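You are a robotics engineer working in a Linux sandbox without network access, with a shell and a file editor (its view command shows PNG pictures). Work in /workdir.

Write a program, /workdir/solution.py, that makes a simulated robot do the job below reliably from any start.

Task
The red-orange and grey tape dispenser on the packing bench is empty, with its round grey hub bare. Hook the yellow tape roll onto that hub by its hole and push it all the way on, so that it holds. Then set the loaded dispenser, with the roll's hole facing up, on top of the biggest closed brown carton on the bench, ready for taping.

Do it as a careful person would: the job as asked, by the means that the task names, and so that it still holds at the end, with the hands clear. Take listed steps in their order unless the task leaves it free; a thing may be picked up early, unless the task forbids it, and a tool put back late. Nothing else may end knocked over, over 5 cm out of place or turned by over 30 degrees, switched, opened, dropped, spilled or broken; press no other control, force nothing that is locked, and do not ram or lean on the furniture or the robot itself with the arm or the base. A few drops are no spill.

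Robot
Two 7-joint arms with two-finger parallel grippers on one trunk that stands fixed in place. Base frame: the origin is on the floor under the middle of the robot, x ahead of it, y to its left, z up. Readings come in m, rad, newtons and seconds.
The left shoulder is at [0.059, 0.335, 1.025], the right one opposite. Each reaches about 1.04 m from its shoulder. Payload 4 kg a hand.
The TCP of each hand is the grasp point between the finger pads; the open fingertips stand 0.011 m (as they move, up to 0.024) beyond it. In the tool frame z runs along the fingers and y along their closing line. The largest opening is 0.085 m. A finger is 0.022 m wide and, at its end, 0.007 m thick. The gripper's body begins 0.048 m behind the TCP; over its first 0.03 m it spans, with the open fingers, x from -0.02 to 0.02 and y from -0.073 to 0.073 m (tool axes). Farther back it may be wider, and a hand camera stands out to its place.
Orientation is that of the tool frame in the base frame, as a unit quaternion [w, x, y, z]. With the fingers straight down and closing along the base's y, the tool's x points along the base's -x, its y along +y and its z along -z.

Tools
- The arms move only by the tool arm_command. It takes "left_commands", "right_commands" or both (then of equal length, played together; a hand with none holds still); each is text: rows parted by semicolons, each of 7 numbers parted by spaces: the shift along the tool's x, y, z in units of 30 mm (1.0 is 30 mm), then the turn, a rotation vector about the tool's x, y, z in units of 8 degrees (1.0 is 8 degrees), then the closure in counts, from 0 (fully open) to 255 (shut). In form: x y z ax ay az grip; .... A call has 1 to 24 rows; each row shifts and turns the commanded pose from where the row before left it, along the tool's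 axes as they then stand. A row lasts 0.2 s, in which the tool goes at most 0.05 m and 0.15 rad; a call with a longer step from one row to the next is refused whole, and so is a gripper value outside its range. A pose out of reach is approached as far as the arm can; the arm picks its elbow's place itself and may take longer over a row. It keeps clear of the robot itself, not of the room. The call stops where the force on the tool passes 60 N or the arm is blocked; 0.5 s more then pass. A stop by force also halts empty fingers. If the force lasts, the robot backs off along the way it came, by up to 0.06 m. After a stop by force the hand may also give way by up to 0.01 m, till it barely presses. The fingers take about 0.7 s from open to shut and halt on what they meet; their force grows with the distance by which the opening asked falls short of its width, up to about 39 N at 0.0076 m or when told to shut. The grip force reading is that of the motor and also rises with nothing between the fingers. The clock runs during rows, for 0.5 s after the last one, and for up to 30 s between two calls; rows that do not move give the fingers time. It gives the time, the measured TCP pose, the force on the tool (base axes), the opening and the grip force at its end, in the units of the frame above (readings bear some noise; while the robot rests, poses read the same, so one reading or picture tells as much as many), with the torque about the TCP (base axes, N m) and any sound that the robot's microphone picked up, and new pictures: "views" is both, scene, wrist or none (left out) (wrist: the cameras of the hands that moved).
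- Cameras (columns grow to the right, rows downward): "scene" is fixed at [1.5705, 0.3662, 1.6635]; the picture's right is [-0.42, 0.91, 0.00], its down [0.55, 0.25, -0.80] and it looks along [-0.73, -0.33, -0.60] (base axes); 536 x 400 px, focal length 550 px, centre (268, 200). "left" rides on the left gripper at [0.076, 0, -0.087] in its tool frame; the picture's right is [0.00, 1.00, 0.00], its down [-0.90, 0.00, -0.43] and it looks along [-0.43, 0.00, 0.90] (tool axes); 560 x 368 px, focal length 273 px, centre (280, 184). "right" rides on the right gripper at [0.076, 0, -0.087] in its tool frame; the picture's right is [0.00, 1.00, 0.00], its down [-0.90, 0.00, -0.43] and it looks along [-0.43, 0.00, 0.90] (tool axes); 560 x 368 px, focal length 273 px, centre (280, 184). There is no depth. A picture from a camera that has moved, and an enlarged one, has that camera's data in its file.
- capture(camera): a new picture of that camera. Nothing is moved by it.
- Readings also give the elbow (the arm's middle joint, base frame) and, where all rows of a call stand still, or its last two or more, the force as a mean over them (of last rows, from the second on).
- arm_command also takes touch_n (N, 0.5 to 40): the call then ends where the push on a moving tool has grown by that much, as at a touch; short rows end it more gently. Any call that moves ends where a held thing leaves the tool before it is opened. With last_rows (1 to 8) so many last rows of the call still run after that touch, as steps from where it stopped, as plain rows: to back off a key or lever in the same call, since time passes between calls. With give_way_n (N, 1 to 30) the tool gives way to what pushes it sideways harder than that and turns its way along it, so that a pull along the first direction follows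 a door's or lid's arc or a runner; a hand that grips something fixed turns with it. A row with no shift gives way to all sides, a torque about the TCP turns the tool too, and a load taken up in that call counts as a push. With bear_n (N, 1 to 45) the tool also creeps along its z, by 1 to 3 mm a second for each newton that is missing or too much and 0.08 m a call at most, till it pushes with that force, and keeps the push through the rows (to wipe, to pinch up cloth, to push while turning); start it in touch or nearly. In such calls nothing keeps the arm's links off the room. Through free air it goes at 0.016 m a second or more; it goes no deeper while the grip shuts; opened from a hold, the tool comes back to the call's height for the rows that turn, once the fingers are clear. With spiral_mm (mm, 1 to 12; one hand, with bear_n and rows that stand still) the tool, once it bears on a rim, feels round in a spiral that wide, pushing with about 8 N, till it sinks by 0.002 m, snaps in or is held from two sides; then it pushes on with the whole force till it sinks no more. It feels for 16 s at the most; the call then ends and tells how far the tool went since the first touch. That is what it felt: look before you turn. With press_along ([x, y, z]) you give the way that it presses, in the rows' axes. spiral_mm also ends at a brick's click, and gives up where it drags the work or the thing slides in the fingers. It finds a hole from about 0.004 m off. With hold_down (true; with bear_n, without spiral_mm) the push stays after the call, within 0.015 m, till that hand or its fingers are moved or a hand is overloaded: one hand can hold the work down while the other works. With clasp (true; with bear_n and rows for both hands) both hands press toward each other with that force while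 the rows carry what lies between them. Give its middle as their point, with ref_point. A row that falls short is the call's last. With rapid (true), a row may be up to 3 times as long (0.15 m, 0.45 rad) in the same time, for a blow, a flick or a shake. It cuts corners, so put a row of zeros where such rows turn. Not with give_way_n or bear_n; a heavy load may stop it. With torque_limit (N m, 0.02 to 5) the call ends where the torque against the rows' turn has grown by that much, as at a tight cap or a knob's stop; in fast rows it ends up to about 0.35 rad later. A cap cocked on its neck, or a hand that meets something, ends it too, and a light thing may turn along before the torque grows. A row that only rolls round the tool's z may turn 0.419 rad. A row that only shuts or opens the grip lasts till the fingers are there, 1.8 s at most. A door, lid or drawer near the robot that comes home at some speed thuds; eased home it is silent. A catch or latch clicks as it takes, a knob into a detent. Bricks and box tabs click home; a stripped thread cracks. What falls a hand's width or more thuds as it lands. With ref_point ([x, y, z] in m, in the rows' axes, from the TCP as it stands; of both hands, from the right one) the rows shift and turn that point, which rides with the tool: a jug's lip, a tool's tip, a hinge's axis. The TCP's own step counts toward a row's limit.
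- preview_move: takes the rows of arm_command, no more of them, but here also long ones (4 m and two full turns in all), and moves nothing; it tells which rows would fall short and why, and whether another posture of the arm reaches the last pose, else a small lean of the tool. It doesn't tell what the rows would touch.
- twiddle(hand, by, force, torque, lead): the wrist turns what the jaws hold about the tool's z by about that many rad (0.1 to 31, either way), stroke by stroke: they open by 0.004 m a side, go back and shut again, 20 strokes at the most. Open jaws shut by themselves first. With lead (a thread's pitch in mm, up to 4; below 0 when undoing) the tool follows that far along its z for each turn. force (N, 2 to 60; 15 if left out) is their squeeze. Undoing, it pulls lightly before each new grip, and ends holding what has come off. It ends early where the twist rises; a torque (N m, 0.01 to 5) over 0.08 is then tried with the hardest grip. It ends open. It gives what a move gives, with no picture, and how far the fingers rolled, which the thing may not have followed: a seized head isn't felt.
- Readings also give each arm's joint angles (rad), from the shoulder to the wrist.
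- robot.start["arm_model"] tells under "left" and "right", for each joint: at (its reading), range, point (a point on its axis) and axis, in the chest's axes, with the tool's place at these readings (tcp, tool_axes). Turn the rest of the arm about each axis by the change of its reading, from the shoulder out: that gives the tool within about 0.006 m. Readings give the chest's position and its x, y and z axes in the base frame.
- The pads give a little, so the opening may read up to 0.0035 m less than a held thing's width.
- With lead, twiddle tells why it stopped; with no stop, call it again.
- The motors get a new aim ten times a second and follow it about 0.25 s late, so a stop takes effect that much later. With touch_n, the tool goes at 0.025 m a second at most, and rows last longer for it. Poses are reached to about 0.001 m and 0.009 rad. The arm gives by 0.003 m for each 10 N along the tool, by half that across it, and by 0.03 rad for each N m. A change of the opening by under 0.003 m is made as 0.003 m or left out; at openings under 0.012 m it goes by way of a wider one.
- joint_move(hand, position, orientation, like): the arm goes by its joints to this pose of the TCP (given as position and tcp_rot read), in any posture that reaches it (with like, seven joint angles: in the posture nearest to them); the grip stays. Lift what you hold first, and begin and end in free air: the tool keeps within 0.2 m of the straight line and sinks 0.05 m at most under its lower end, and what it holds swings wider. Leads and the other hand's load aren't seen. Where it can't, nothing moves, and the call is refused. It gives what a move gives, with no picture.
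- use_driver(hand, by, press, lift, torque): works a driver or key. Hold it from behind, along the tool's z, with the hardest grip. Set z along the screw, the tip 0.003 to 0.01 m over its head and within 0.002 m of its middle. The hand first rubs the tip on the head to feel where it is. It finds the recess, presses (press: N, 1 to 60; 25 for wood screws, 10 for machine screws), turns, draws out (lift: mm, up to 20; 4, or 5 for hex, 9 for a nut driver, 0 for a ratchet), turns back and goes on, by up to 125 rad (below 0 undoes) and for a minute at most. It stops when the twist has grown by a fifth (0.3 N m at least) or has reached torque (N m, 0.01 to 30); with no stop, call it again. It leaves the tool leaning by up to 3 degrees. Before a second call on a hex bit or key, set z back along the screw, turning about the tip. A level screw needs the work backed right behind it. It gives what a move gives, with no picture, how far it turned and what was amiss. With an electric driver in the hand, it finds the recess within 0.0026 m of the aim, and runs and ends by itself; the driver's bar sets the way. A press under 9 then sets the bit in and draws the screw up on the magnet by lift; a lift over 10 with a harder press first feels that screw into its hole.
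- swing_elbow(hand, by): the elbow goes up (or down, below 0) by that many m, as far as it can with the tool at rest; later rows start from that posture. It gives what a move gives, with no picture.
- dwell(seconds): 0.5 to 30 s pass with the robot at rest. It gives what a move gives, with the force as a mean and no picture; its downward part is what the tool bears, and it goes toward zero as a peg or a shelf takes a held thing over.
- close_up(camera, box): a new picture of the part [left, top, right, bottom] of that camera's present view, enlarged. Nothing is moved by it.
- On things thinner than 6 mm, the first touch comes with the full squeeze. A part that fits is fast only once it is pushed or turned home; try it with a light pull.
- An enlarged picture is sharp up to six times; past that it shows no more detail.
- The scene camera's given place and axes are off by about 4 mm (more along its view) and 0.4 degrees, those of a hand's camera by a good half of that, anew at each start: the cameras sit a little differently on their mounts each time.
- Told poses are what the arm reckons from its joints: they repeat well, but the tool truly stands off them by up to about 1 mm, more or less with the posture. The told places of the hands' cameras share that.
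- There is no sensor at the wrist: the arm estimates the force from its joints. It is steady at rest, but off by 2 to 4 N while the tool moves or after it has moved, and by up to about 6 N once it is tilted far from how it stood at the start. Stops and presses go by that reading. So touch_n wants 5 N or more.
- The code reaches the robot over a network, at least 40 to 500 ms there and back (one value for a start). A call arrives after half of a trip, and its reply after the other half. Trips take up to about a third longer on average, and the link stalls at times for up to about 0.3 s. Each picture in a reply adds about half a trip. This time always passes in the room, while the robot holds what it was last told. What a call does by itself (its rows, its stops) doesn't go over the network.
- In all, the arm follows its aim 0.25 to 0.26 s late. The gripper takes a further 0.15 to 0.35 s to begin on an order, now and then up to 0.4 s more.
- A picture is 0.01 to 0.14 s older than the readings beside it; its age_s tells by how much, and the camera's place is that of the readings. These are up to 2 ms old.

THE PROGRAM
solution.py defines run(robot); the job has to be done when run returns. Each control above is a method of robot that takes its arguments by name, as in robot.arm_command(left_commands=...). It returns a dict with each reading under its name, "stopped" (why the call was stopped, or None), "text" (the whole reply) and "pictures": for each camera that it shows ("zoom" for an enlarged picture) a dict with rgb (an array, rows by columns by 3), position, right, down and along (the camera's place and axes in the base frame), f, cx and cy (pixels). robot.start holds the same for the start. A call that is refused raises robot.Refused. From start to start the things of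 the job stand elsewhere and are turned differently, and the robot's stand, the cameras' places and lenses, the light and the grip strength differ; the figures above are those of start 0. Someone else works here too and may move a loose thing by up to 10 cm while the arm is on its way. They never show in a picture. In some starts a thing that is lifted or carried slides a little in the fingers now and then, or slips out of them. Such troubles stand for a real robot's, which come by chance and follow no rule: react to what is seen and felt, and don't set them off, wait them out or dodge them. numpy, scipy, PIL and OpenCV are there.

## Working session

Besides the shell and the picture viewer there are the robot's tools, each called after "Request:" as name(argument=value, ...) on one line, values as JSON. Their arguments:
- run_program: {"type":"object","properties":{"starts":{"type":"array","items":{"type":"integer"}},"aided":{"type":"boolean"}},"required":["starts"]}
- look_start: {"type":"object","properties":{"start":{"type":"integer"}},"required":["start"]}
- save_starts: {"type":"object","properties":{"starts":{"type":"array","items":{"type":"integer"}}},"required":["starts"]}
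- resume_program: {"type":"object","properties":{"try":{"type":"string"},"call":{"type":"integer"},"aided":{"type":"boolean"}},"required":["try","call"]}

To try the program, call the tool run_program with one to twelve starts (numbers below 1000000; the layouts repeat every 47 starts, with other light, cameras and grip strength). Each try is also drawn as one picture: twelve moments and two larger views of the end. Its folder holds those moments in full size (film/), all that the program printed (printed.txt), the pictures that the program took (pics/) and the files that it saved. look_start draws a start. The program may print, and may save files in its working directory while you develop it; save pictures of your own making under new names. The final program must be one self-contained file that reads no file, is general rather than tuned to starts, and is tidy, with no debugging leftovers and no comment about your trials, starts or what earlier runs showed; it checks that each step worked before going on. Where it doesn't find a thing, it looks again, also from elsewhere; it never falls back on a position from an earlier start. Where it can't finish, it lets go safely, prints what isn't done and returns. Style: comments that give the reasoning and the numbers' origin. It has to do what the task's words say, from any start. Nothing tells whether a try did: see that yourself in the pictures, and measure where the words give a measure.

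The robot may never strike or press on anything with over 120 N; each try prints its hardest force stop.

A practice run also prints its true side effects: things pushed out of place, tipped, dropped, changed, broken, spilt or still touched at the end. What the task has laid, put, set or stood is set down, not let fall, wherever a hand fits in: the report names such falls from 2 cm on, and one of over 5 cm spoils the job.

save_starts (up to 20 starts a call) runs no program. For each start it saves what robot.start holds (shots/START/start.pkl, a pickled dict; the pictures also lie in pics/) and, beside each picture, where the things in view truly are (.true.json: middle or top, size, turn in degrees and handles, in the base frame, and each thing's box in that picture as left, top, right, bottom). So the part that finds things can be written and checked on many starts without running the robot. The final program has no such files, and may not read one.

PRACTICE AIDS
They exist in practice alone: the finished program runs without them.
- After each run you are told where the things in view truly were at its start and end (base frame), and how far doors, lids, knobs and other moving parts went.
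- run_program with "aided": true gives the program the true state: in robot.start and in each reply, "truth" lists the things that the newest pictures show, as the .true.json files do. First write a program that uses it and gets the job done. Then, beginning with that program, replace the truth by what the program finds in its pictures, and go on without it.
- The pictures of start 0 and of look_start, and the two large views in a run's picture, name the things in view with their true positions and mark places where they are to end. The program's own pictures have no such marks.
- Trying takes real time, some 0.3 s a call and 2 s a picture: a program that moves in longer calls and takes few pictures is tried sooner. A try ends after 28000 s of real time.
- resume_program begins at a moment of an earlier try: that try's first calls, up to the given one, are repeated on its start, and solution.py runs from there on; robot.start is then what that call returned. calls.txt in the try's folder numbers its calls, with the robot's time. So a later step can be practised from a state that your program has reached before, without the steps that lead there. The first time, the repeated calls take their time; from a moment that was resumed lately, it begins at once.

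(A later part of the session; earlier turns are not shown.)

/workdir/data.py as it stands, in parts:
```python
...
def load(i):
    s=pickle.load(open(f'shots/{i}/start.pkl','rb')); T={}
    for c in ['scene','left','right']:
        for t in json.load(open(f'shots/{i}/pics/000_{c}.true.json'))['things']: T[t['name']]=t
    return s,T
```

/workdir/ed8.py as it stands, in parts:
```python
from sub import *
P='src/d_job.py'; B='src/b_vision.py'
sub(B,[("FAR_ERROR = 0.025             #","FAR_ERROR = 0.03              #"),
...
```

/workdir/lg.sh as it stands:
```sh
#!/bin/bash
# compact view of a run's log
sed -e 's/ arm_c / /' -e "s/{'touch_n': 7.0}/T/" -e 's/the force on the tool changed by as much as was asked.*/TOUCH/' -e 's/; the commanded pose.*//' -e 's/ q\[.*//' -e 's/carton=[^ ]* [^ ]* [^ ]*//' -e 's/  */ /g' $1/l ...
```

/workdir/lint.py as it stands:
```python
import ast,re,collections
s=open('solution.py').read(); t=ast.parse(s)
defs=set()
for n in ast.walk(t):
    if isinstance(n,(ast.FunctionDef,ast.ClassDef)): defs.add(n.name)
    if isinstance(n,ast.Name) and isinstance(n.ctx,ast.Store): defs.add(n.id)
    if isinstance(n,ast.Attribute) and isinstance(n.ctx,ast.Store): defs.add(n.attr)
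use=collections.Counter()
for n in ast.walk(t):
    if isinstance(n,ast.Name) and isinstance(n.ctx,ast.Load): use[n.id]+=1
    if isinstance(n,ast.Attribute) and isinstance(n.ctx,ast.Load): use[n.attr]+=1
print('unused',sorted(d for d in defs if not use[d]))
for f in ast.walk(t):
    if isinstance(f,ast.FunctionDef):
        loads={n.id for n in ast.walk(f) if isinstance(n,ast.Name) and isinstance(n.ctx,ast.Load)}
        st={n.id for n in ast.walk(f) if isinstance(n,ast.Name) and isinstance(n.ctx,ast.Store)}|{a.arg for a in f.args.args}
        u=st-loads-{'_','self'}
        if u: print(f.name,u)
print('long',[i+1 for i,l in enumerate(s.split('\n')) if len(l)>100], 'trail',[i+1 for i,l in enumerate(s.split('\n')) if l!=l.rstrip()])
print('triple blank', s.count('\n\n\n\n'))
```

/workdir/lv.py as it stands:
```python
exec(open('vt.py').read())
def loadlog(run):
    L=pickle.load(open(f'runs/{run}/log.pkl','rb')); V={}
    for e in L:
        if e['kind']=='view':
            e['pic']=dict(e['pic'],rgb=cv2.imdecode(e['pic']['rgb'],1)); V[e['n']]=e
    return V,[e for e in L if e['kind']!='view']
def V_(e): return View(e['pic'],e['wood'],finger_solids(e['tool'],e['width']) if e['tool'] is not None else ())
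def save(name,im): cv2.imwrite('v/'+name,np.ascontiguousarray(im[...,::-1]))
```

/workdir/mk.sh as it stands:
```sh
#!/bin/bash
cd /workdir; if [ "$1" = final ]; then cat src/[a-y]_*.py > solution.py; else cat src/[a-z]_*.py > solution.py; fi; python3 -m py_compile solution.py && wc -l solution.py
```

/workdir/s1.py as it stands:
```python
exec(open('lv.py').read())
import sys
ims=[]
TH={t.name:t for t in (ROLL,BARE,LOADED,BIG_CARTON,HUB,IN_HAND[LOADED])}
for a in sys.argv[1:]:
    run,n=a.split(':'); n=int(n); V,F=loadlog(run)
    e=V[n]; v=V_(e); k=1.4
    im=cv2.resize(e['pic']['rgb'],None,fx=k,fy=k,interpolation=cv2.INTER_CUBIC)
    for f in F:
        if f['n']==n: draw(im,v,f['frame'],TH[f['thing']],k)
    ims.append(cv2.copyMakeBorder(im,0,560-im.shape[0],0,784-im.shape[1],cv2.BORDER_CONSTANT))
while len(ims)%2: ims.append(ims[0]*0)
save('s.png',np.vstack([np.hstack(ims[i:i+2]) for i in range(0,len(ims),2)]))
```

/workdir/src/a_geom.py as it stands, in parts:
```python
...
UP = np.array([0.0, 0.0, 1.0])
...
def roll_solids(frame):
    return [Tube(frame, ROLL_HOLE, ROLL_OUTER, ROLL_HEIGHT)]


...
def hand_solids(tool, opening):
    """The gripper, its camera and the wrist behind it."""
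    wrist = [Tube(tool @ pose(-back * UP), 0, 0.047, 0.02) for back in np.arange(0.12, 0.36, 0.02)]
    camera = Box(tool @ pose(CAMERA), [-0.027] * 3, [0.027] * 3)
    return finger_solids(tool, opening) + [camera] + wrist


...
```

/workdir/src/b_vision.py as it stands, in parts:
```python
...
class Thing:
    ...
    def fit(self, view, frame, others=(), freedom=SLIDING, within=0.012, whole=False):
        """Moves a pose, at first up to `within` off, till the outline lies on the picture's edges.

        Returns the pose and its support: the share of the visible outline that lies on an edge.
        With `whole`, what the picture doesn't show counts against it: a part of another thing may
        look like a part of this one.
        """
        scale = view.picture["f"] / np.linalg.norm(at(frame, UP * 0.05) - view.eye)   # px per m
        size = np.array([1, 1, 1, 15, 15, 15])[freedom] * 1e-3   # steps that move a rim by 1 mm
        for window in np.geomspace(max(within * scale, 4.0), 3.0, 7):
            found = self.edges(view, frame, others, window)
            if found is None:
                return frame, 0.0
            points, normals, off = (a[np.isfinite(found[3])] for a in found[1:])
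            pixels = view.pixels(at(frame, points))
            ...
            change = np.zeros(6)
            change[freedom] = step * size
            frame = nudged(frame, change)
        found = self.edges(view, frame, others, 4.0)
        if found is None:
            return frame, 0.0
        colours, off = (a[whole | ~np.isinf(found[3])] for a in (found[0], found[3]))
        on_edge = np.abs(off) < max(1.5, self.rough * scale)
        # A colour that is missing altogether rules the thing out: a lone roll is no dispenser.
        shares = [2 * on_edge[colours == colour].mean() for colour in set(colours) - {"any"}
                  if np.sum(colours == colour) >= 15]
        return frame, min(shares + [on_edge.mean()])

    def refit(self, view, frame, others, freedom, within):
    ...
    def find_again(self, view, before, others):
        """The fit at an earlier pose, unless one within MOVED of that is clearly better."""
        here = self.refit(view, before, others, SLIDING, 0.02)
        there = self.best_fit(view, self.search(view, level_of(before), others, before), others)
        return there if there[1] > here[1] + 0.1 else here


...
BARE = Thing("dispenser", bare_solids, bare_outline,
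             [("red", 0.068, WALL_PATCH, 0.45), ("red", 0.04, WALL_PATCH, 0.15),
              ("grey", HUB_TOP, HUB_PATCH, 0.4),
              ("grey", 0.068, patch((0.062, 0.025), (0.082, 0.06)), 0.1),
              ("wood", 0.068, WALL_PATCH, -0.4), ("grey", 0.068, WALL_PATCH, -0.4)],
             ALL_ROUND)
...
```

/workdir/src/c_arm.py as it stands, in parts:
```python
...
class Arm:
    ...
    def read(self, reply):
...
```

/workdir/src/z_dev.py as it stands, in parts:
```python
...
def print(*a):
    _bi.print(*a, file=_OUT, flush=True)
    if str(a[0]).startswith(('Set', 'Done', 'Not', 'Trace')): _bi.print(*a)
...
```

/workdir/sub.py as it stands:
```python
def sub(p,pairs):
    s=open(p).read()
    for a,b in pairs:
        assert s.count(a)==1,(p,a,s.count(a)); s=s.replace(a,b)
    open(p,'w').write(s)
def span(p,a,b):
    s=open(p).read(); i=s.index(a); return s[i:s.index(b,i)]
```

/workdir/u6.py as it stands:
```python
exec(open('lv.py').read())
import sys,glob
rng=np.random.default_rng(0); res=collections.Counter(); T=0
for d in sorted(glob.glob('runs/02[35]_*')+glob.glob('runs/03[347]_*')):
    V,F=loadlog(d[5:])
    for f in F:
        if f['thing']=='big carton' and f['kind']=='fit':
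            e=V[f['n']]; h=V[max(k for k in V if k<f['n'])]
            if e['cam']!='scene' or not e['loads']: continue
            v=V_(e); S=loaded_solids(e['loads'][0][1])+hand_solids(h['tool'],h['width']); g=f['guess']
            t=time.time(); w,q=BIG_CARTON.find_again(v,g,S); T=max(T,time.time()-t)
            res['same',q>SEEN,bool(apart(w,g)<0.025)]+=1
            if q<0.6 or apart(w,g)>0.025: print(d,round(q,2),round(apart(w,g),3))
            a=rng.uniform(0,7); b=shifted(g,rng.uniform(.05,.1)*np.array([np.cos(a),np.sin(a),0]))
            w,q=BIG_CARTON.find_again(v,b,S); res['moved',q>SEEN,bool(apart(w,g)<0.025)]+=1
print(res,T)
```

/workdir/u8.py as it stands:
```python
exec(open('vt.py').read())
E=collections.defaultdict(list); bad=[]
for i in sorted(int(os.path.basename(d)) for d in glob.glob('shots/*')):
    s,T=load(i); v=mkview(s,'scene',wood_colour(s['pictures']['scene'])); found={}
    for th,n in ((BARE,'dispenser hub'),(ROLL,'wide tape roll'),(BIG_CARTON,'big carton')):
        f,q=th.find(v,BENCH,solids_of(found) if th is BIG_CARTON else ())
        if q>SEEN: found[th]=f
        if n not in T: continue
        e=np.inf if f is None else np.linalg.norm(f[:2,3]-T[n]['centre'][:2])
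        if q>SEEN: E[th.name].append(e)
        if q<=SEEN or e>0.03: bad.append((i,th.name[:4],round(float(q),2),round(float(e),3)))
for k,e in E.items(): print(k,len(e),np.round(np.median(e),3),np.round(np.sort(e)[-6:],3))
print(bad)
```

Request:
run_program(starts=[1017,145,8,102], aided=true)

```text
start 1017: the program ran to its end; ended at 133 s after 63 calls; force stops 0; side effects: none; picture: runs/039_start1017/film.png
truly, at the start (base frame, m): dispenser hub middle [0.83, -0.119, 0.743], turned to -0.0 degrees (shut 0.0, open 360.0); tape dispenser middle [0.845, -0.104, 0.749], turned -13.0 degrees; big carton middle [0.715, -0.32, 0.775], turned -35.0 degrees
truly, at the end (base frame, m): dispenser hub middle [0.702, -0.325, 0.873], turned to 2.3 degrees (shut 0.0, open 360.0); tape dispenser middle [0.72, -0.314, 0.879], turned -26.0 degrees; big carton middle [0.715, -0.32, 0.775], turned -35.0 degrees; wide tape roll middle [0.702, -0.325, 0.873], turned -96.0 degrees; packing carton front flap middle [0.87, 0.415, 0.87], turned to 6.0 degrees (shut -90.0, open 60.0); packing carton right flap middle [0.93, 0.33, 0.866], turned to 5.0 degrees (shut -90.0, open 60.0); packing carton left flap middle [0.93, 0.5, 0.866], turned to 7.0 degrees (shut -90.0, open 60.0)
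truly, parts that move: dispenser hub turns from 0 (shut) to 360 (open) degrees: -0 at the start, -1.9 to 2.3 on the way, 2.3 at the end; packing carton front flap turns from -90 (shut) to 60 (open) degrees: 6 at the start, 6 to 6 on the way, 6 at the end; packing carton right flap turns from -90 (shut) to 60 (open) degrees: 5 at the start, 5 to 5 on the way, 5 at the end; packing carton left flap turns from -90 (shut) to 60 (open) degrees: 7 at the start, 7 to 7 on the way, 7 at the end; packing carton back flap turns from -90 (shut) to 60 (open) degrees: 4 at the start, 4 to 4 on the way, 4 at the end; sheet end turns from -120 (shut) to 120 (open) degrees: 0 at the start, 0 to 0 on the way, 0 at the end; sheet end turns from -120 (shut) to 120 (open) degrees: 0 at the start, 0 to 0 on the way, 0 at the end; sheet end turns from -120 (shut) to 120 (open) degrees: -0 at the start, -0 to -0 on the way, -0 at the end
Setback (dev shift) dispenser [ 0.008 -0.083]
Done: the loaded dispenser stands on the big carton.

start 145: the program ran to its end; ended at 145 s after 70 calls; force stops 0; side effects: none; picture: runs/039_start145/film.png
truly, at the start (base frame, m): dispenser hub middle [0.924, 0.094, 0.743], turned to -0.0 degrees (shut 0.0, open 360.0); tape dispenser middle [0.94, 0.08, 0.749], turned -99.0 degrees; big carton middle [0.643, -0.197, 0.775], turned -89.0 degrees; wide tape roll middle [0.72, 0.28, 0.74], turned -90.0 degrees
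truly, at the end (base frame, m): dispenser hub middle [0.645, -0.181, 0.873], turned to -8.5 degrees (shut 0.0, open 360.0); tape dispenser middle [0.652, -0.202, 0.879], turned -129.0 degrees; big carton middle [0.643, -0.197, 0.775], turned -89.0 degrees; wide tape roll middle [0.645, -0.181, 0.873], turned -131.0 degrees; packing carton front flap middle [0.92, 0.465, 0.87], turned to 6.0 degrees (shut -90.0, open 60.0)
truly, parts that move: dispenser hub turns from 0 (shut) to 360 (open) degrees: -0 at the start, -8.9 to -0 on the way, -8.5 at the end; packing carton front flap turns from -90 (shut) to 60 (open) degrees: 6 at the start, 6 to 6 on the way, 6 at the end; packing carton right flap turns from -90 (shut) to 60 (open) degrees: 5 at the start, 5 to 5 on the way, 5 at the end; packing carton left flap turns from -90 (shut) to 60 (open) degrees: 7 at the start, 7 to 7 on the way, 7 at the end; packing carton back flap turns from -90 (shut) to 60 (open) degrees: 4 at the start, 4 to 4 on the way, 4 at the end; sheet end turns from -120 (shut) to 120 (open) degrees: 0 at the start, 0 to 0 on the way, 0 at the end
Setback (dev shift) dispenser [0.051 0.014]
Done: the loaded dispenser stands on the big carton.

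start 8: the program ran to its end; ended at 160 s after 77 calls; force stops 0; side effects: none; picture: runs/039_start8/film.png
truly, at the start (base frame, m): dispenser hub middle [0.626, 0.189, 0.743], turned to -0.0 degrees (shut 0.0, open 360.0); tape dispenser middle [0.63, 0.168, 0.749], turned -137.0 degrees; big carton middle [0.958, -0.171, 0.775], turned 62.0 degrees; wide tape roll middle [0.72, 0.33, 0.74], turned -90.0 degrees
truly, at the end (base frame, m): dispenser hub middle [0.97, -0.16, 0.873], turned to 1.4 degrees (shut 0.0, open 360.0); tape dispenser middle [0.966, -0.181, 0.879], turned -161.0 degrees; big carton middle [0.958, -0.171, 0.775], turned 62.0 degrees; packing carton front flap middle [0.92, 0.515, 0.87], turned to 6.0 degrees (shut -90.0, open 60.0)
truly, parts that move: dispenser hub turns from 0 (shut) to 360 (open) degrees: -0 at the start, -3.3 to 1.7 on the way, 1.4 at the end; packing carton front flap turns from -90 (shut) to 60 (open) degrees: 6 at the start, 6 to 6 on the way, 6 at the end; packing carton right flap turns from -90 (shut) to 60 (open) degrees: 5 at the start, 5 to 5 on the way, 5 at the end; packing carton left flap turns from -90 (shut) to 60 (open) degrees: 7 at the start, 7 to 7 on the way, 7 at the end; packing carton back flap turns from -90 (shut) to 60 (open) degrees: 4 at the start, 4 to 4 on the way, 4 at the end; sheet end turns from -120 (shut) to 120 (open) degrees: 0 at the start, 0 to 0 on the way, 0 at the end; sheet end turns from -120 (shut) to 120 (open) degrees: -0 at the start, -0 to -0 on the way, -0 at the end; sheet end turns from -120 (shut) to 120 (open) degrees: 0 at the start, 0 to 0 on the way, 0 at the end
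Setback (dev shift) dispenser [0.064 0.009]
Done: the loaded dispenser stands on the big carton.

start 102: the program ran to its end; ended at 143 s after 69 calls; force stops 0; side effects: none; picture: runs/039_start102/film.png
truly, at the start (base frame, m): dispenser hub middle [0.626, 0.189, 0.743], turned to -0.0 degrees (shut 0.0, open 360.0); tape dispenser middle [0.63, 0.168, 0.749], turned -137.0 degrees; big carton middle [0.958, -0.171, 0.775], turned 63.0 degrees
truly, at the end (base frame, m): dispenser hub middle [0.97, -0.159, 0.873], turned to 2.1 degrees (shut 0.0, open 360.0); tape dispenser middle [0.964, -0.179, 0.879], turned -164.0 degrees; big carton middle [0.958, -0.171, 0.775], turned 62.0 degrees; packing carton front flap middle [0.92, 0.515, 0.87], turned to 6.0 degrees (shut -90.0, open 60.0)
truly, parts that move: dispenser hub turns from 0 (shut) to 360 (open) degrees: -0 at the start, -6.3 to 2.1 on the way, 2.1 at the end; packing carton front flap turns from -90 (shut) to 60 (open) degrees: 6 at the start, 6 to 6 on the way, 6 at the end; packing carton right flap turns from -90 (shut) to 60 (open) degrees: 5 at the start, 5 to 5 on the way, 5 at the end; packing carton left flap turns from -90 (shut) to 60 (open) degrees: 7 at the start, 7 to 7 on the way, 7 at the end; packing carton back flap turns from -90 (shut) to 60 (open) degrees: 4 at the start, 4 to 4 on the way, 4 at the end; sheet end turns from -120 (shut) to 120 (open) degrees: 0 at the start, 0 to 0 on the way, 0 at the end; sheet end turns from -120 (shut) to 120 (open) degrees: 0 at the start, 0 to 0 on the way, 0 at the end; sheet end turns from -120 (shut) to 120 (open) degrees: -0 at the start, -0 to -0 on the way, -0 at the end
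Setback (dev shift) dispenser [-0.019 -0.05 ]
Done: the loaded dispenser stands on the big carton.
```

```bash
cd /workdir; python3 dg.py 039; grep -h "again" runs/039_start145/log.txt runs/039_start1017/log.txt | sed -e 's/  */ /g' -e 's/\[[ 0-9.-]*\] yaw.*err/err/'
```

```text
039_start1017 STtlPDtdlS hubs 1 snap 1 push [20] tilt 0.9 F4.2  ['Setback (dev shift) dispenser [ 0.008 -0.083]']
039_start102 STtlPDtdlS hubs 1 snap 1 push [20, 30, 40] tilt 8.7 F6.1  ['Setback (dev shift) dispenser [-0.019 -0.05 ]']
039_start145 STtlPDtdlS hubs 1 snap 1 push [20] tilt 0.9 F5.6  ['Setback (dev shift) dispenser [0.051 0.014]', '      ! left hand out of reach, approached as far as the arm can: row ', '      ! left hand out of reach, approached as far as the arm can: row ', '      ! left hand out of reach, approached as far as the arm can: row ', '      ! left hand out of reach, approached as far as the arm can: row ', '      ! left hand out of reach, approached as far as the arm can: row ']
039_start8 STtlPDtdlS hubs 1 snap 1 push [20, 30, 40] tilt 4.4 F5.1 dispenser[20]0 dispenser[25]0.04 ['Setback (dev shift) dispenser [0.064 0.009]']
 again [10] dispenser q0.55 err [-8.8 -3.5 0. ]
 again [10] roll q0.83 err [-9.9 -0.2 0. ]
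 again [10] big carton q0.52 err [-23.5 -9.4 -0. ]
 again [42] big carton q0.54 err [-23.5 -10.2 -0. ]
 again [42] loaded dispenser q0.62 err [-10.2 -2.9 0. ]
 again [53] big carton q0.60 err [ 7.1 1. -0. ]
 again [58] big carton q0.58 err [ 0.4 0.9 -0. ]
 again [10] dispenser q0.91 err [-5.4 -5. 0. ]
 again [10] roll q0.84 err [-5.4 -6. 0. ]
 again [10] big carton q0.72 err [-4.1 -2.7 -0. ]
 again [41] big carton q0.74 err [-4. -2.8 -0. ]
 again [41] loaded dispenser q0.56 err [-4.9 -1.7 0. ]
 again [52] big carton q0.57 err [ 3.2 0.9 -0. ]
```

```bash
cd /workdir; grep -B1 "out of reach" runs/039_start145/log.txt | sed -e 's/  */ /g' -e 's/; the commanded.*//' | cut -c1-230; echo; ./lg.sh runs/039_start8 | sed -n '/== take/,/== let_go/p' | grep -E "fit|again|find" | sed -e 's/\[[ 0-9.-]*\] yaw.*err/err/' | head -22
```

```text
[30] t69.0 left arm_c r4 p[0.9214, 0.1, 0.8495] F[0.1, -0.2, 1.3] w0.0459 q[-0.2, 1.5, -1.4, 0.8, -1.7, -0.6, 3.1]
 ! left hand out of reach, approached as far as the arm can: row 4 (row 4: joint 7 at its end (1 is at the shoulder); short by 0.005 m and 0.035 rad)
[31] t69.8 left arm_c r1 p[0.9211, 0.0986, 0.8496] F[-0.2, -1.0, -0.2] w0.0459 q[-0.2, 1.6, -1.6, 0.8, -1.5, -0.7, 3.1]
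 ! left hand out of reach, approached as far as the arm can: row 1 (row 1: joint 7 at its end (1 is at the shoulder); short by 0.003 m and 0.035 rad)
--
[35] t74.4 left arm_c r4 p[0.9206, 0.0975, 0.8335] F[-2.2, 0.2, 1.3] w0.0853 q[-0.2, 1.6, -1.6, 0.8, -1.5, -0.7, 3.1]
 ! left hand out of reach, approached as far as the arm can: row 2 (row 2: joint 7 at its end (1 is at the shoulder); short by 0.004 m and 0.0 rad)
--
[37] t81.2 left arm_c r1 p[0.9195, 0.0985, 0.7885] F[-0.6, -0.7, 0.4] w0.0853 q[-0.2, 1.6, -1.5, 0.8, -1.5, -0.6, 3.1]
 ! left hand out of reach, approached as far as the arm can: row 1 (row 1: joint 7 at its end (1 is at the shoulder); short by 0.005 m and 0.017 rad)
--
[39] t85.2 left arm_c r5 p[0.9194, 0.0984, 0.8134] F[-0.6, -1.7, 0.9] w0.0853 q[-0.2, 1.6, -1.5, 0.8, -1.5, -0.6, 3.1]
 ! left hand out of reach, approached as far as the arm can: row 3 (row 3: joint 7 at its end (1 is at the shoulder); short by 0.011 m and 0.017 rad)

 again [10] dispenser q0.46 err [-6. -1.5 0. ]
 again [10] roll q0.87 err [-1.8 -6.3 0. ]
 again [10] big carton q0.83 err [-3. -4.7 -0. ]
 fit [12] roll q0.97 err [-1.7 0.1 -1.9]
 fit [20] roll q0.98 err [-2.4 0.7 0.3]
 fit [20] dispenser q0.00 err [62.8 8.9 -4.5]
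 again [20] dispenser q0.00 err [62.9 8.1 0. ]
 again [21] dispenser q0.54 err [ 7.5 -119.3 0. ]
 fit [25] roll q0.98 err [-2. 1.2 0.5]
 fit [25] dispenser q0.04 err [ 10.8 -121.5 3.4]
 again [25] dispenser q0.65 err [-1.7 3.8 0. ]
 fit [28] roll q0.99 err [-1.6 0.5 0.5]
 fit [28] dispenser q0.95 err [-2. 2.5 0. ]
 fit [28] hub q0.98 err [-1.9 1.2 2.5]
 fit [32] roll q0.97 err [-1.9 0.7 1. ]
 again [54] big carton q0.82 err [-2.9 -4.7 -0. ]
 again [54] loaded dispenser q0.72 err [-4.4 -1.4 0. ]
 fit [56] loaded dispenser q0.99 err [-1.5 -0.5 0.3]
 fit [64] roll on the hub q1.00 err [-2.2 -0.3 0.2]
 fit [65] roll on the hub q0.76 err [-6.7 -2.6 0.2]
 again [65] big carton q0.88 err [ 1.6 -3.2 -0. ]
```

```bash
cd /workdir; python3 s1.py 039_start8:20 039_start8:21; cat > u9.py <<'EOF'
import re,glob,numpy as np
R=[]
for d in sorted(glob.glob('runs/02[35]_*')+glob.glob('runs/03[0234679]_*')):
    try: t=open(d+'/log.txt').read()
    except: continue
    for h in ('left','right'):
        q=np.array([eval(x) for x in re.findall(h+r' \w+ r\d+ .* q(\[.*\])',t)])
        R.append((np.abs(q).max(0).tolist(),h,d[5:],t.count(h+' hand out of reach')))
for r in sorted(R,key=lambda r:-r[0][6])[:7]: print(*r)
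print([r for r in R if r[3]]); print(np.max([r[0] for r in R],0))
EOF
python3 u9.py; python3 -c "
import pickle; s=pickle.load(open('shots/8/start.pkl','rb')); print([j['range'] for j in s['arm_model']['left']['joints']] if 'joints' in s['arm_model']['left'] else s['arm_model']['left'])"; grep " left " runs/039_start145/log.txt | grep -o "p\[.*" | sed -e 's/F\[.*\] w[0-9.]*//' | head -14
```

```text
[1.4, 1.4, 2.1, 2.0, 2.3, 1.1, 3.1] right 032_start85 1
[1.3, 1.6, 2.0, 2.0, 2.1, 1.0, 3.1] left 039_start145 5
[1.4, 1.3, 1.7, 2.0, 2.2, 1.0, 3.0] right 039_start102 0
[1.4, 1.3, 1.7, 2.0, 2.2, 0.9, 3.0] right 039_start8 0
[1.4, 1.3, 1.7, 2.0, 2.2, 0.8, 2.9] right 023_start55 0
[1.4, 1.3, 1.7, 2.0, 2.2, 0.9, 2.9] right 033_start149 0
[1.4, 1.3, 1.7, 2.2, 2.1, 1.0, 2.8] right 023_start56 0
[([1.4, 1.4, 2.1, 2.0, 2.3, 1.1, 3.1], 'right', '032_start85', 1), ([1.3, 1.6, 2.0, 2.0, 2.1, 1.0, 3.1], 'left', '039_start145', 5)]
[1.4 1.6 2.1 2.2 2.3 1.4 3.1]
{'at': [-0.62343, 0.47735, -1.23849, 1.38282, 0.44977, 1.58947, 2.57523], 'range': [[-3.05433, 3.05433], [-2.19911, 2.19911], [-3.05433, 3.05433], [0.03491, 2.53073], [-3.05433, 3.05433], [-2.04204, 2.04204], [-3.05433, 3.05433]], 'point': [[0.06, 0.33, -0.1284], [0.0569, 0.3344, 0.0], [0.1316, 0.396, 0.1869], [0.207, 0.4476, 0.3765], [0.3795, 0.3307, 0.3832], [0.4687, 0.2736, 0.3851], [0.4687, 0.2735, 0.2177]], 'axis': [[0.0, 0.0, -1.0], [-0.5838, 0.8119, 0.0], [0.3731, 0.2683, 0.8882], [0.4912, 0.755, -0.4344], [0.8429, -0.5377, 0.0187], [0.5378, 0.8431, 0.0003], [0.0002, 0.0003, -1.0]], 'slides': [False, False, False, False, False, False, False], 'tcp': [0.4687, 0.2735, 0.0756], 'tool_axes': [[-1.0, 0.0015, -0.0002], [0.0015, 1.0, 0.0003], [0.0002, 0.0003, -1.0]]}
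p[0.5697, 0.3602, 1.0799]  q[-1.2, 0.2, -1.0, 2.0, -0.8, 0.4, 1.3]
p[0.7107, 0.325, 0.8334]  q[-0.5, 0.9, -0.7, 1.9, -0.7, -0.4, 1.2]
p[0.7104, 0.3248, 0.8346]  q[-0.5, 0.9, -0.7, 1.9, -0.7, -0.4, 1.2]
p[0.7184, 0.3266, 0.8136]  q[-0.5, 1.0, -0.7, 1.9, -0.7, -0.4, 1.1]
p[0.7183, 0.327, 0.7737]  q[-0.5, 1.1, -0.7, 1.9, -0.6, -0.5, 1.1]
p[0.7183, 0.3268, 0.7742]  q[-0.5, 1.1, -0.7, 1.9, -0.6, -0.5, 1.1]
p[0.7181, 0.3278, 0.7931]  q[-0.5, 1.0, -0.7, 1.9, -0.6, -0.5, 1.1]
p[0.7177, 0.3267, 0.8773]  q[-0.5, 0.8, -0.6, 1.8, -0.8, -0.3, 1.2]
p[0.8702, 0.0162, 0.8764]  q[0.2, 1.1, -0.5, 0.9, -1.9, -0.6, 2.2]
p[0.8706, 0.0156, 0.878]  q[0.2, 1.1, -0.6, 0.9, -2.0, -0.6, 2.2]
p[0.9271, 0.1398, 0.8777]  q[0.0, 1.2, -0.7, 0.8, -2.1, -0.6, 2.6]
p[0.9271, 0.1396, 0.855]  q[0.0, 1.2, -0.7, 0.8, -2.0, -0.5, 2.5]
p[0.9283, 0.1412, 0.8024]  q[0.0, 1.3, -0.6, 0.9, -2.0, -0.4, 2.4]
p[0.9273, 0.1409, 0.804]  q[0.0, 1.3, -0.6, 0.9, -2.0, -0.4, 2.4]
```

View /workdir/v/s.png

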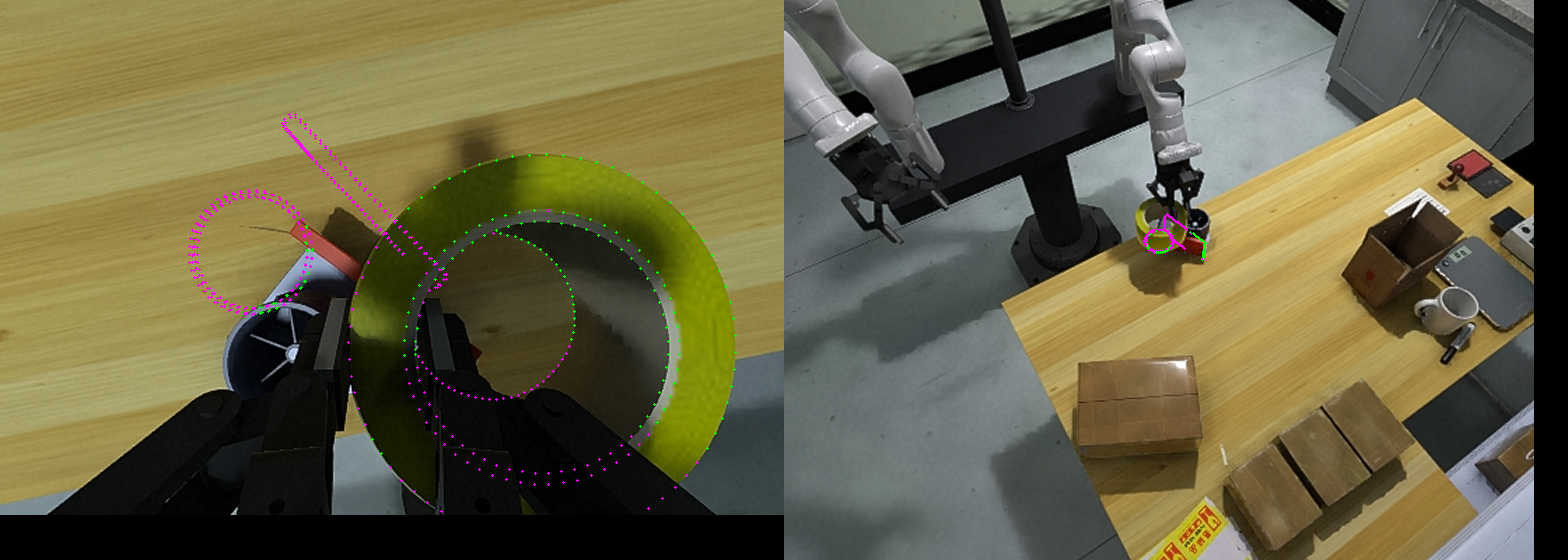

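```bash
cd /workdir; cat > ed9.py <<'EOF'
from sub import *
B='src/b_vision.py'
sub(B,[(span(B,'        # A colour that is missing altogether','        return frame, min(shares'),
'''        # A colour that is missing altogether rules the thing out: a lone roll is no dispenser.
        groups = [on_edge[colours == edge[0]] for edge in self.outline(UP) if edge[0] != "any"]
        shares = [2 * group.sum() / max(len(group), 15) for group in groups
                  if whole or len(group) >= 15]
'''),
('''        With `whole`, what the picture doesn't show counts against it: a part of another thing may
        look like a part of this one.
''','''        With `whole`, what lies outside the picture counts against it, and no colour may be wholly
        hidden: a part of another thing may look like a part of this one.
''')])
EOF
python3 ed9.py; ./mk.sh; cat > u10.py <<'EOF'
exec(open('lv.py').read())
V,F=loadlog('039_start8'); e=V[21]; h=V[20]; v=V_(e)
S=roll_solids(e['loads'][0][1])+hand_solids(h['tool'],h['width'])
f,q=BARE.find_again(v,e['where']['dispenser'],S); print(q,f[:3,3])
EOF
python3 u10.py; (python3 u6.py > u6.out &) ; timeout 500 python3 u8.py; cat u6.out
```

```text
1400 solution.py
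0.3448275862068966 [0.61875567 0.1872629  0.71      ]
dispenser 87 0.006 [0.014 0.014 0.014 0.015 0.016 0.021]
roll 45 0.007 [0.013 0.014 0.014 0.015 0.016 0.016]
big carton 90 0.006 [0.016 0.016 0.018 0.021 0.021 0.023]
[(8, 'disp', 0.22, 0.069), (102, 'disp', 0.38, 0.01), (109, 'disp', 0.42, 0.009)]
runs/025_start72 0.6 0.004
runs/033_start145 0.57 0.028
runs/037_start1017 0.53 0.006
Counter({('same', np.True_, True): 45, ('moved', np.True_, True): 44, ('moved', np.True_, False): 2, ('same', np.True_, False): 1}) 2.7597033977508545
```

```bash
cd /workdir && ./mk.sh final && python3 lint.py; wc -l solution.py; python3 -m py_compile solution.py && echo ok
```

```text
1303 solution.py
unused ['_', '__init__', 'run', 'score']
search {'score'}
long [] trail []
triple blank 0
1303 solution.py
ok
```

```bash
cd /workdir && sed -n 1,420p solution.py
```

```text
"""Load the tape dispenser with the yellow roll and set it on the big carton.

The dispenser lies on its side with the hub pointing up. The roll is wider than the jaws, so it
is taken by its wall, threaded onto the hub and pushed home with two fingertips until it snaps.
The loaded dispenser is then carried with one finger inside the hollow hub and one outside the
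roll. Every thing is located by fitting its outline to the pictures, and again just before it is
touched, because someone else may have moved it.

Lengths are in metres, angles in radians, forces in newtons. A pose is a 4 x 4 matrix.
"""
import collections

import cv2
import numpy as np
from scipy.spatial.transform import Rotation

# ---- The things ----------------------------------------------------------------------------
# Sizes are triangulated from close pictures. Each thing's frame lies in the middle of its foot
# (the dispenser's on the hub's axis), with z up.
BENCH = 0.71                                  # height of the bench top
CARTON = np.array([0.226, 0.156, 0.128])      # the other closed cartons are much smaller
CARTON_TOP = BENCH + CARTON[2]
ROLL_OUTER, ROLL_CORE, ROLL_HOLE = 0.0585, 0.0416, 0.0382  # radii: tape, card core, hole
ROLL_HEIGHT = 0.06
HUB_OUTER, HUB_INNER, HUB_TOP = 0.0346, 0.0316, 0.0685
HUB_SPOKES = 0.044                            # the hub is hollow down to this height
SEAT = 0.0025                                 # height of a roll's underside when fully on
WALL = ((-0.040, 0.0625, 0.0), (0.086, 0.071, 0.070))      # the red wall: two opposite corners
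CHEEK = ((0.060, 0.005, 0.0), (0.088, 0.0625, 0.068))      # the grey block with the roller
PIN = ((0.033, 0.064, 0.070), (0.038, 0.069, 0.079))       # stands on the red wall
FLAP = ((-0.064, 0.050, 0.0), (-0.040, 0.066, 0.062))      # clear plastic, at the wall's end
LOADED_MIDDLE = np.array([0.012, 0.010, 0.0])              # middle of the loaded dispenser

UP = np.array([0.0, 0.0, 1.0])
DEG = np.pi / 180


# ---- Geometry ------------------------------------------------------------------------------
def unit(v):
    return v / np.linalg.norm(v, axis=-1, keepdims=True)


def turn(vector):
    return Rotation.from_rotvec(vector).as_matrix()


def pose(position, rotation=np.eye(3)):
    matrix = np.eye(4)
    matrix[:3, :3], matrix[:3, 3] = rotation, position
    return matrix


def flat_pose(x, y, z, yaw=0.0):
    return pose([x, y, z], turn(UP * yaw))


def at(frame, points):
    """Points given in a frame, in that frame's parent."""
    return np.asarray(points, float) @ frame[:3, :3].T + frame[:3, 3]


def shifted(frame, by):
    return pose(by) @ frame


def raised(frame, by):
    return shifted(frame, UP * by)


def yaw_of(frame):
    return np.arctan2(frame[1, 0], frame[0, 0])


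def apart(a, b):
    """Horizontal distance between two poses."""
    return np.linalg.norm(a[:2, 3] - b[:2, 3])


def between(a, b, count):
    """Poses evenly spaced from one to another, both included."""
    twist = Rotation.from_matrix(a[:3, :3].T @ b[:3, :3]).as_rotvec()
    return [pose(a[:3, 3] * (1 - t) + b[:3, 3] * t, a[:3, :3] @ turn(twist * t))
            for t in np.linspace(0, 1, count)]


def circle(radius, z, count):
    angle = (np.arange(count) + 0.5) * 2 * np.pi / count
    return np.c_[radius * np.cos(angle), radius * np.sin(angle), np.full(count, z)]


class Box:
    def __init__(self, frame, low, high):
        self.frame, self.inverse = frame, np.linalg.inv(frame)
        self.middle, self.half = np.add(low, high) / 2, np.abs(np.subtract(high, low)) / 2

    def distance(self, points):
        """Distance of each point from the box; 0 inside."""
        beyond = np.abs(at(self.inverse, points) - self.middle) - self.half
        return np.linalg.norm(np.maximum(beyond, 0), axis=-1)

    def points(self):
        axes = np.linspace(self.middle - self.half, self.middle + self.half, 4).T
        return at(self.frame, np.stack(np.meshgrid(*axes), -1).reshape(-1, 3))


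class Tube:
    def __init__(self, frame, inner, outer, height):
        self.frame, self.inverse = frame, np.linalg.inv(frame)
        self.inner, self.outer, self.height = inner, outer, height

    def distance(self, points):
        local = at(self.inverse, points)
        radius, z = np.hypot(local[..., 0], local[..., 1]), local[..., 2]
        return np.hypot(np.maximum(0, np.maximum(self.inner - radius, radius - self.outer)),
                        np.maximum(0, np.maximum(-z, z - self.height)))

    def points(self):
        return at(self.frame, np.vstack([circle(self.outer, z, 24) for z in (0, self.height)]))


def points_of(solids):
    return np.vstack([solid.points() for solid in solids])


def gap(points, solids):
    return min((solid.distance(points).min() for solid in solids), default=np.inf)


def roll_solids(frame):
    return [Tube(frame, ROLL_HOLE, ROLL_OUTER, ROLL_HEIGHT)]


def frame_solids(frame):
    """The dispenser without its hub."""
    return [Box(frame, *part) for part in (WALL, CHEEK, PIN, FLAP)]


def bare_solids(frame):
    return frame_solids(frame) + [Tube(frame, HUB_INNER, HUB_OUTER, HUB_TOP)]


def loaded_solids(frame):
    return bare_solids(frame) + roll_solids(frame @ pose(UP * SEAT))


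def carton_solids(frame):
    return [Box(frame, CARTON * [-0.5, -0.5, 0], CARTON * [0.5, 0.5, 1])]


# ---- The hand ------------------------------------------------------------------------------
OPEN = 0.085
FINGER_HALF_WIDTH = 0.011
CAMERA = np.array([0.076, 0.0, -0.087])       # the hand camera's place in the tool frame
HOVER = 0.06                  # this far over its goal, a hand clears the thing and sees all of it


def tip_beyond(opening):
    """How far the fingertips stand beyond the TCP: 11 mm open, 24 mm shut, on 57 mm links."""
    return np.sqrt(0.057 ** 2 - (opening / 2 - 0.0052) ** 2) - 0.0315


def tip_below(opening, lean):
    """How far the lowest corner of a leaning fingertip lies under the TCP."""
    return tip_beyond(opening) * np.cos(lean) + FINGER_HALF_WIDTH * np.sin(lean)


def finger_solids(tool, opening):
    """For each side of the gripper: the pad, the finger, its links and the knuckle."""
    tip, pad = tip_beyond(opening), opening / 2
    parts = [(0.011, pad, pad + 0.008, tip - 0.02, tip),
             (0.012, pad, pad + 0.015, tip - 0.04, tip - 0.02),
             (0.016, pad - 0.004, pad + 0.032, -0.048, tip - 0.04),
             (0.02, 0, 0.073, -0.10, -0.048)]
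    return [Box(tool, (-x, side * inner, back), (x, side * outer, front))
            for x, inner, outer, back, front in parts for side in (-1, 1)]


def hand_solids(tool, opening):
    """The gripper, its camera and the wrist behind it."""
    wrist = [Tube(tool @ pose(-back * UP), 0, 0.047, 0.02) for back in np.arange(0.12, 0.36, 0.02)]
    camera = Box(tool @ pose(CAMERA), [-0.027] * 3, [0.027] * 3)
    return finger_solids(tool, opening) + [camera] + wrist


def tool_rotation(heading, lean):
    """Fingers leaning from straight down toward the heading; closing line level; camera on top."""
    return turn(UP * heading) @ turn([0, -lean, 0]) @ np.diag([1.0, -1.0, -1.0])


# ---- Pictures ------------------------------------------------------------------------------
# The part of the bench that the arms can work on, searched in cells of 4 mm.
CELL = 0.004
GRID = np.stack(np.meshgrid(np.arange(0.44, 1.20, CELL), np.arange(-0.56, 0.70, CELL),
                            indexing="ij"), -1)


def project(picture, points):
    """Column and row of points in a picture; far outside it for points behind the camera."""
    offset = np.asarray(points) - picture["position"]
    depth = np.maximum(offset @ picture["along"], 1e-3)
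    across = np.stack([offset @ picture["right"], offset @ picture["down"]], -1)
    return across * (picture["f"] / depth)[..., None] + [picture["cx"], picture["cy"]]


def camera_moved(picture, by):
    return {**picture, "position": picture["position"] + by}


def sample(image, pixels):
    """Values at a two-dimensional array of pixel places; 0 outside the image."""
    pixels = np.clip(pixels - 0.5, -9, 9999).astype(np.float32)   # pixel 0 spans 0 to 1
    return cv2.remap(image, pixels, None, cv2.INTER_LINEAR, borderValue=0)


def on_plane(z):
    return np.dstack([GRID, np.full(GRID.shape[:2], z)])


def wood_colour(picture):
    """The colour of the lit bench top in a wide picture: that camera's white balance."""
    rgb = sample(picture["rgb"], project(picture, on_plane(BENCH))).reshape(-1, 3).astype(float)
    red, green, blue = rgb.T
    rgb = rgb[(blue > 0.3 * red) & (blue < 0.7 * red) & (green > 0.7 * red)]
    if len(rgb) < 500:
        return None
    return np.median(rgb[rgb[:, 0] >= np.percentile(rgb[:, 0], 40)], axis=0)


def silhouette(picture, solids):
    """Marks the pixels that solids cover, each taken as convex."""
    mask = np.zeros(picture["rgb"].shape[:2], np.uint8)
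    for solid in solids:
        corners = np.clip(project(picture, solid.points()), -9999, 9999).astype(np.int32)
        cv2.fillConvexPoly(mask, cv2.convexHull(corners), 1)
    return mask


class View:
    """A picture with maps (0 to 1) of the things' colours and of where no finger is in the way."""

    def __init__(self, picture, wood, fingers=()):
        self.picture, self.wood, self.eye = picture, wood, np.array(picture["position"], float)
        self.rgb = cv2.GaussianBlur(picture["rgb"].astype(np.float32), (0, 0), 0.8)
        relative = (self.rgb + 3) / (wood + 3).astype(np.float32)
        total = relative.sum(axis=2)
        blue = relative[..., 2] / total
        # Wood, lit or shaded, has hue 0 +- 0.01; the carton 0.03, the red wall over 0.1 and the
        # tape -0.1. The term 0.29 takes out the wood's own change from pale to dark grain.
        hue = (relative[..., 0] - relative[..., 1]) / total + 0.29 * (blue - 1 / 3)
        lit = np.clip((total - 0.25) / 0.2, 0, 1)              # colour is noise in the dark

        def ramp(value, low, high):
            return np.clip((value - low) / (high - low), 0, 1)

        coloured = ramp(blue, 0.48, 0.42)
        self.maps = {"yellow": ramp(hue, -0.025, -0.075) * lit * coloured,
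                     "red": ramp(hue, 0.07, 0.17),
                     "brown": ramp(hue, 0.008, 0.022) * ramp(hue, 0.15, 0.10) * coloured,
                     "grey": ramp(blue, 0.42, 0.52),
                     "wood": ramp(np.abs(hue), 0.025, 0.015) * ramp(blue, 0.45, 0.41) * lit}
        self.open = cv2.erode(1 - silhouette(picture, fingers), np.ones((7, 7)), borderValue=0)
        self.maps = {colour: image * self.open for colour, image in self.maps.items()}
        self.maps["light"] = np.log(total)
        self.maps["light grey"] = self.maps["light"] + self.maps["grey"]

    def pixels(self, points):
        return project(self.picture, points)

    def shows(self, points):
        """Which points lie in the picture and not behind a finger."""
        return sample(self.open, self.pixels(points)[None])[0] > 0

    def screened(self, points, solids):
        """Which points lie behind a solid."""
        sight = self.eye - points
        steps = np.arange(0.002, 0.25, 0.003)                  # finer than the thinnest wall
        line = points[:, None] + unit(sight)[:, None] * steps[:, None]
        before_camera = steps < np.linalg.norm(sight, axis=1)[:, None]
        inside = [(solid.distance(line) == 0) & before_camera for solid in solids]
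        return np.any(inside, axis=(0, 2))

    def from_above(self, image, z):
        """A map of the picture as it lies on the level plane at height z."""
        return sample(image, self.pixels(on_plane(z)))


# ---- Outlines ------------------------------------------------------------------------------
# An outline is a list of (colour, points, tangents, inward) in the thing's frame, as seen from an
# eye in that frame: the colour's map rises across the edge in the inward direction.
def ring_edge(colour, radius, z, inward, count, keep=None):
    points = circle(radius, z, count)
    radial = unit(points * [1, 1, 0])
    chosen = np.ones(count, bool) if keep is None else keep(points, radial)
    return colour, points[chosen], np.cross(UP, radial)[chosen], -inward * radial[chosen]


def box_edges(colour, low, high, eye, spacing):
    """The silhouette of a box: the edges between a face that is seen and one that is not."""
    corners, edges = np.array([low, high], float), []
    facing = [(eye < corners[0]), (eye > corners[1])]
    for along in range(3):
        a, b = (along + 1) % 3, (along + 2) % 3
        for i, j in np.ndindex(2, 2):
            if facing[i][a] != facing[j][b]:
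                length = corners[1, along] - corners[0, along]
                count = max(int(length / spacing), 1)
                points = np.zeros((count, 3))
                points[:, along] = corners[0, along] + (np.arange(count) + 0.5) * length / count
                points[:, a], points[:, b] = corners[i, a], corners[j, b]
                edges.append((colour, points, np.tile(np.eye(3)[along], (count, 1)),
                              unit(corners.mean(axis=0) - points)))
    return edges


def tape_edges(eye, foot):
    top = foot + ROLL_HEIGHT

    def side_seen(points, radial):
        return np.sum((eye - points) * radial, axis=1) > 0

    return [ring_edge("yellow", ROLL_OUTER, top, 1, 72, lambda *a: ~side_seen(*a)),
            ring_edge("yellow", ROLL_OUTER, foot + 0.001, 1, 72, side_seen),
            ring_edge("yellow", ROLL_CORE, top, -1, 60)]


def roll_outline(eye):
    """The hole's lower rim fixes the tilt, and is what has to meet the hub."""
    return tape_edges(eye, 0.0) + [ring_edge("light", ROLL_HOLE, ROLL_HEIGHT, -1, 60),
                                   ring_edge("any", ROLL_HOLE, 0.0, 1, 72)]


def hub_edges():
    return [ring_edge("light", HUB_INNER, HUB_TOP, -1, 48),
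            ring_edge("light grey", HUB_OUTER, HUB_TOP, 1, 48)]


def bare_outline(eye):
    return box_edges("red", *WALL, eye, 0.004) + hub_edges()


def loaded_outline(eye):
    return box_edges("red", *WALL, eye, 0.004) + tape_edges(eye, SEAT)


def carton_outline(eye):
    """Its glossy sides may mirror the wood, so the four edges of its top count as well."""
    corners = CARTON * [-0.5, -0.5, 0], CARTON * [0.5, 0.5, 1]
    return box_edges("brown", *corners, eye, 0.006) + box_edges("any", *corners, UP, 0.006)


# ---- Finding a thing in a picture ----------------------------------------------------------
# What a fit may change, of x, y, z and the three turns.
SHIFTING, SLIDING, LEVEL, FREE = [0, 1, 2], [0, 1, 5], [0, 1, 2, 5], [0, 1, 2, 3, 4, 5]
ALL_ROUND = np.arange(0, 360, 8) * DEG
FAR_ERROR = 0.03              # 4 mm and 0.4 degrees at a slant, over the scene camera's 1.3 m
MOVED = 0.15                  # the 10 cm that a thing may be moved, and two cameras' errors


def level_of(frame):
    """What a thing stands on: the bench or the carton."""
    return BENCH if frame[2, 3] < BENCH + CARTON[2] / 2 else CARTON_TOP


def standing(frame):
    """A measured pose, put right onto what the thing stands on."""
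    return raised(frame, level_of(frame) - frame[2, 3])


def nudged(frame, step):
    """A pose after a small shift and a small turn about its own origin, both in base axes."""
    return pose(frame[:3, 3] + step[:3], turn(step[3:]) @ frame[:3, :3])


def patch(low, high):
    """Points that fill a level rectangle."""
    axes = [np.arange(a + CELL / 2, b, CELL) for a, b in zip(low, high)]
    return np.stack(np.meshgrid(*axes), -1).reshape(-1, 2)


def annulus(inner, outer):
    points = patch((-outer, -outer), (outer, outer))
    radius = np.linalg.norm(points, axis=1)
    return points[(radius >= inner) & (radius <= outer)]


class Thing:
    """How a thing looks and where it can be pinched.

    Each of its `parts` is (colour, height, points in its frame, weight); `ring` is the wall to
    pinch: (inner radius, outer radius, top, how deep a finger may go inside).
    """

    def __init__(self, name, solids, outline, parts=(), yaws=(), ring=None, rough=0.0015):
        self.name, self.solids, self.outline = name, solids, outline
        self.parts, self.yaws, self.ring, self.rough = parts, yaws, ring, rough
        # The radius that it takes up when it swings about its axis.
        self.sweep = np.linalg.norm(points_of(solids(np.eye(4)))[:, :2], axis=1).max()

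    def search(self, view, level, others, around=None):
        """The three poses on a level at which most parts show their colours, best first.

        What other solids may hide counts as half there. `around` keeps the search near a pose.
        """
        hidden = 0.5 * silhouette(view.picture, others).astype(np.float32)
        reach = int(max(np.linalg.norm(part[2], axis=1).max() for part in self.parts) / CELL) + 2
        scores = np.zeros((len(self.yaws),) + GRID.shape[:2], np.float32)
        for colour, height, points, weight in self.parts:
            image = np.maximum(view.maps[colour], hidden) if weight > 0 else view.maps[colour]
            image = view.from_above(image, level + height)
            for score, yaw in zip(scores, self.yaws):
                cells = np.rint(points @ turn(UP * yaw)[:2, :2].T / CELL).astype(int) + reach
                kernel = np.zeros((2 * reach + 1,) * 2, np.float32)
                np.add.at(kernel, tuple(cells.T), weight / len(points))
                score += cv2.filter2D(image, -1, kernel, borderType=cv2.BORDER_CONSTANT)
        best, poses = scores.max(axis=0), []
        if around is not None:
            best[np.linalg.norm(GRID - around[:2, 3], axis=2) > MOVED] = 0
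        while len(poses) < 3 and best.max() > 0.45:
            i, j = np.unravel_index(best.argmax(), best.shape)
            poses.append(flat_pose(*GRID[i, j], level, self.yaws[scores[:, i, j].argmax()]))
```

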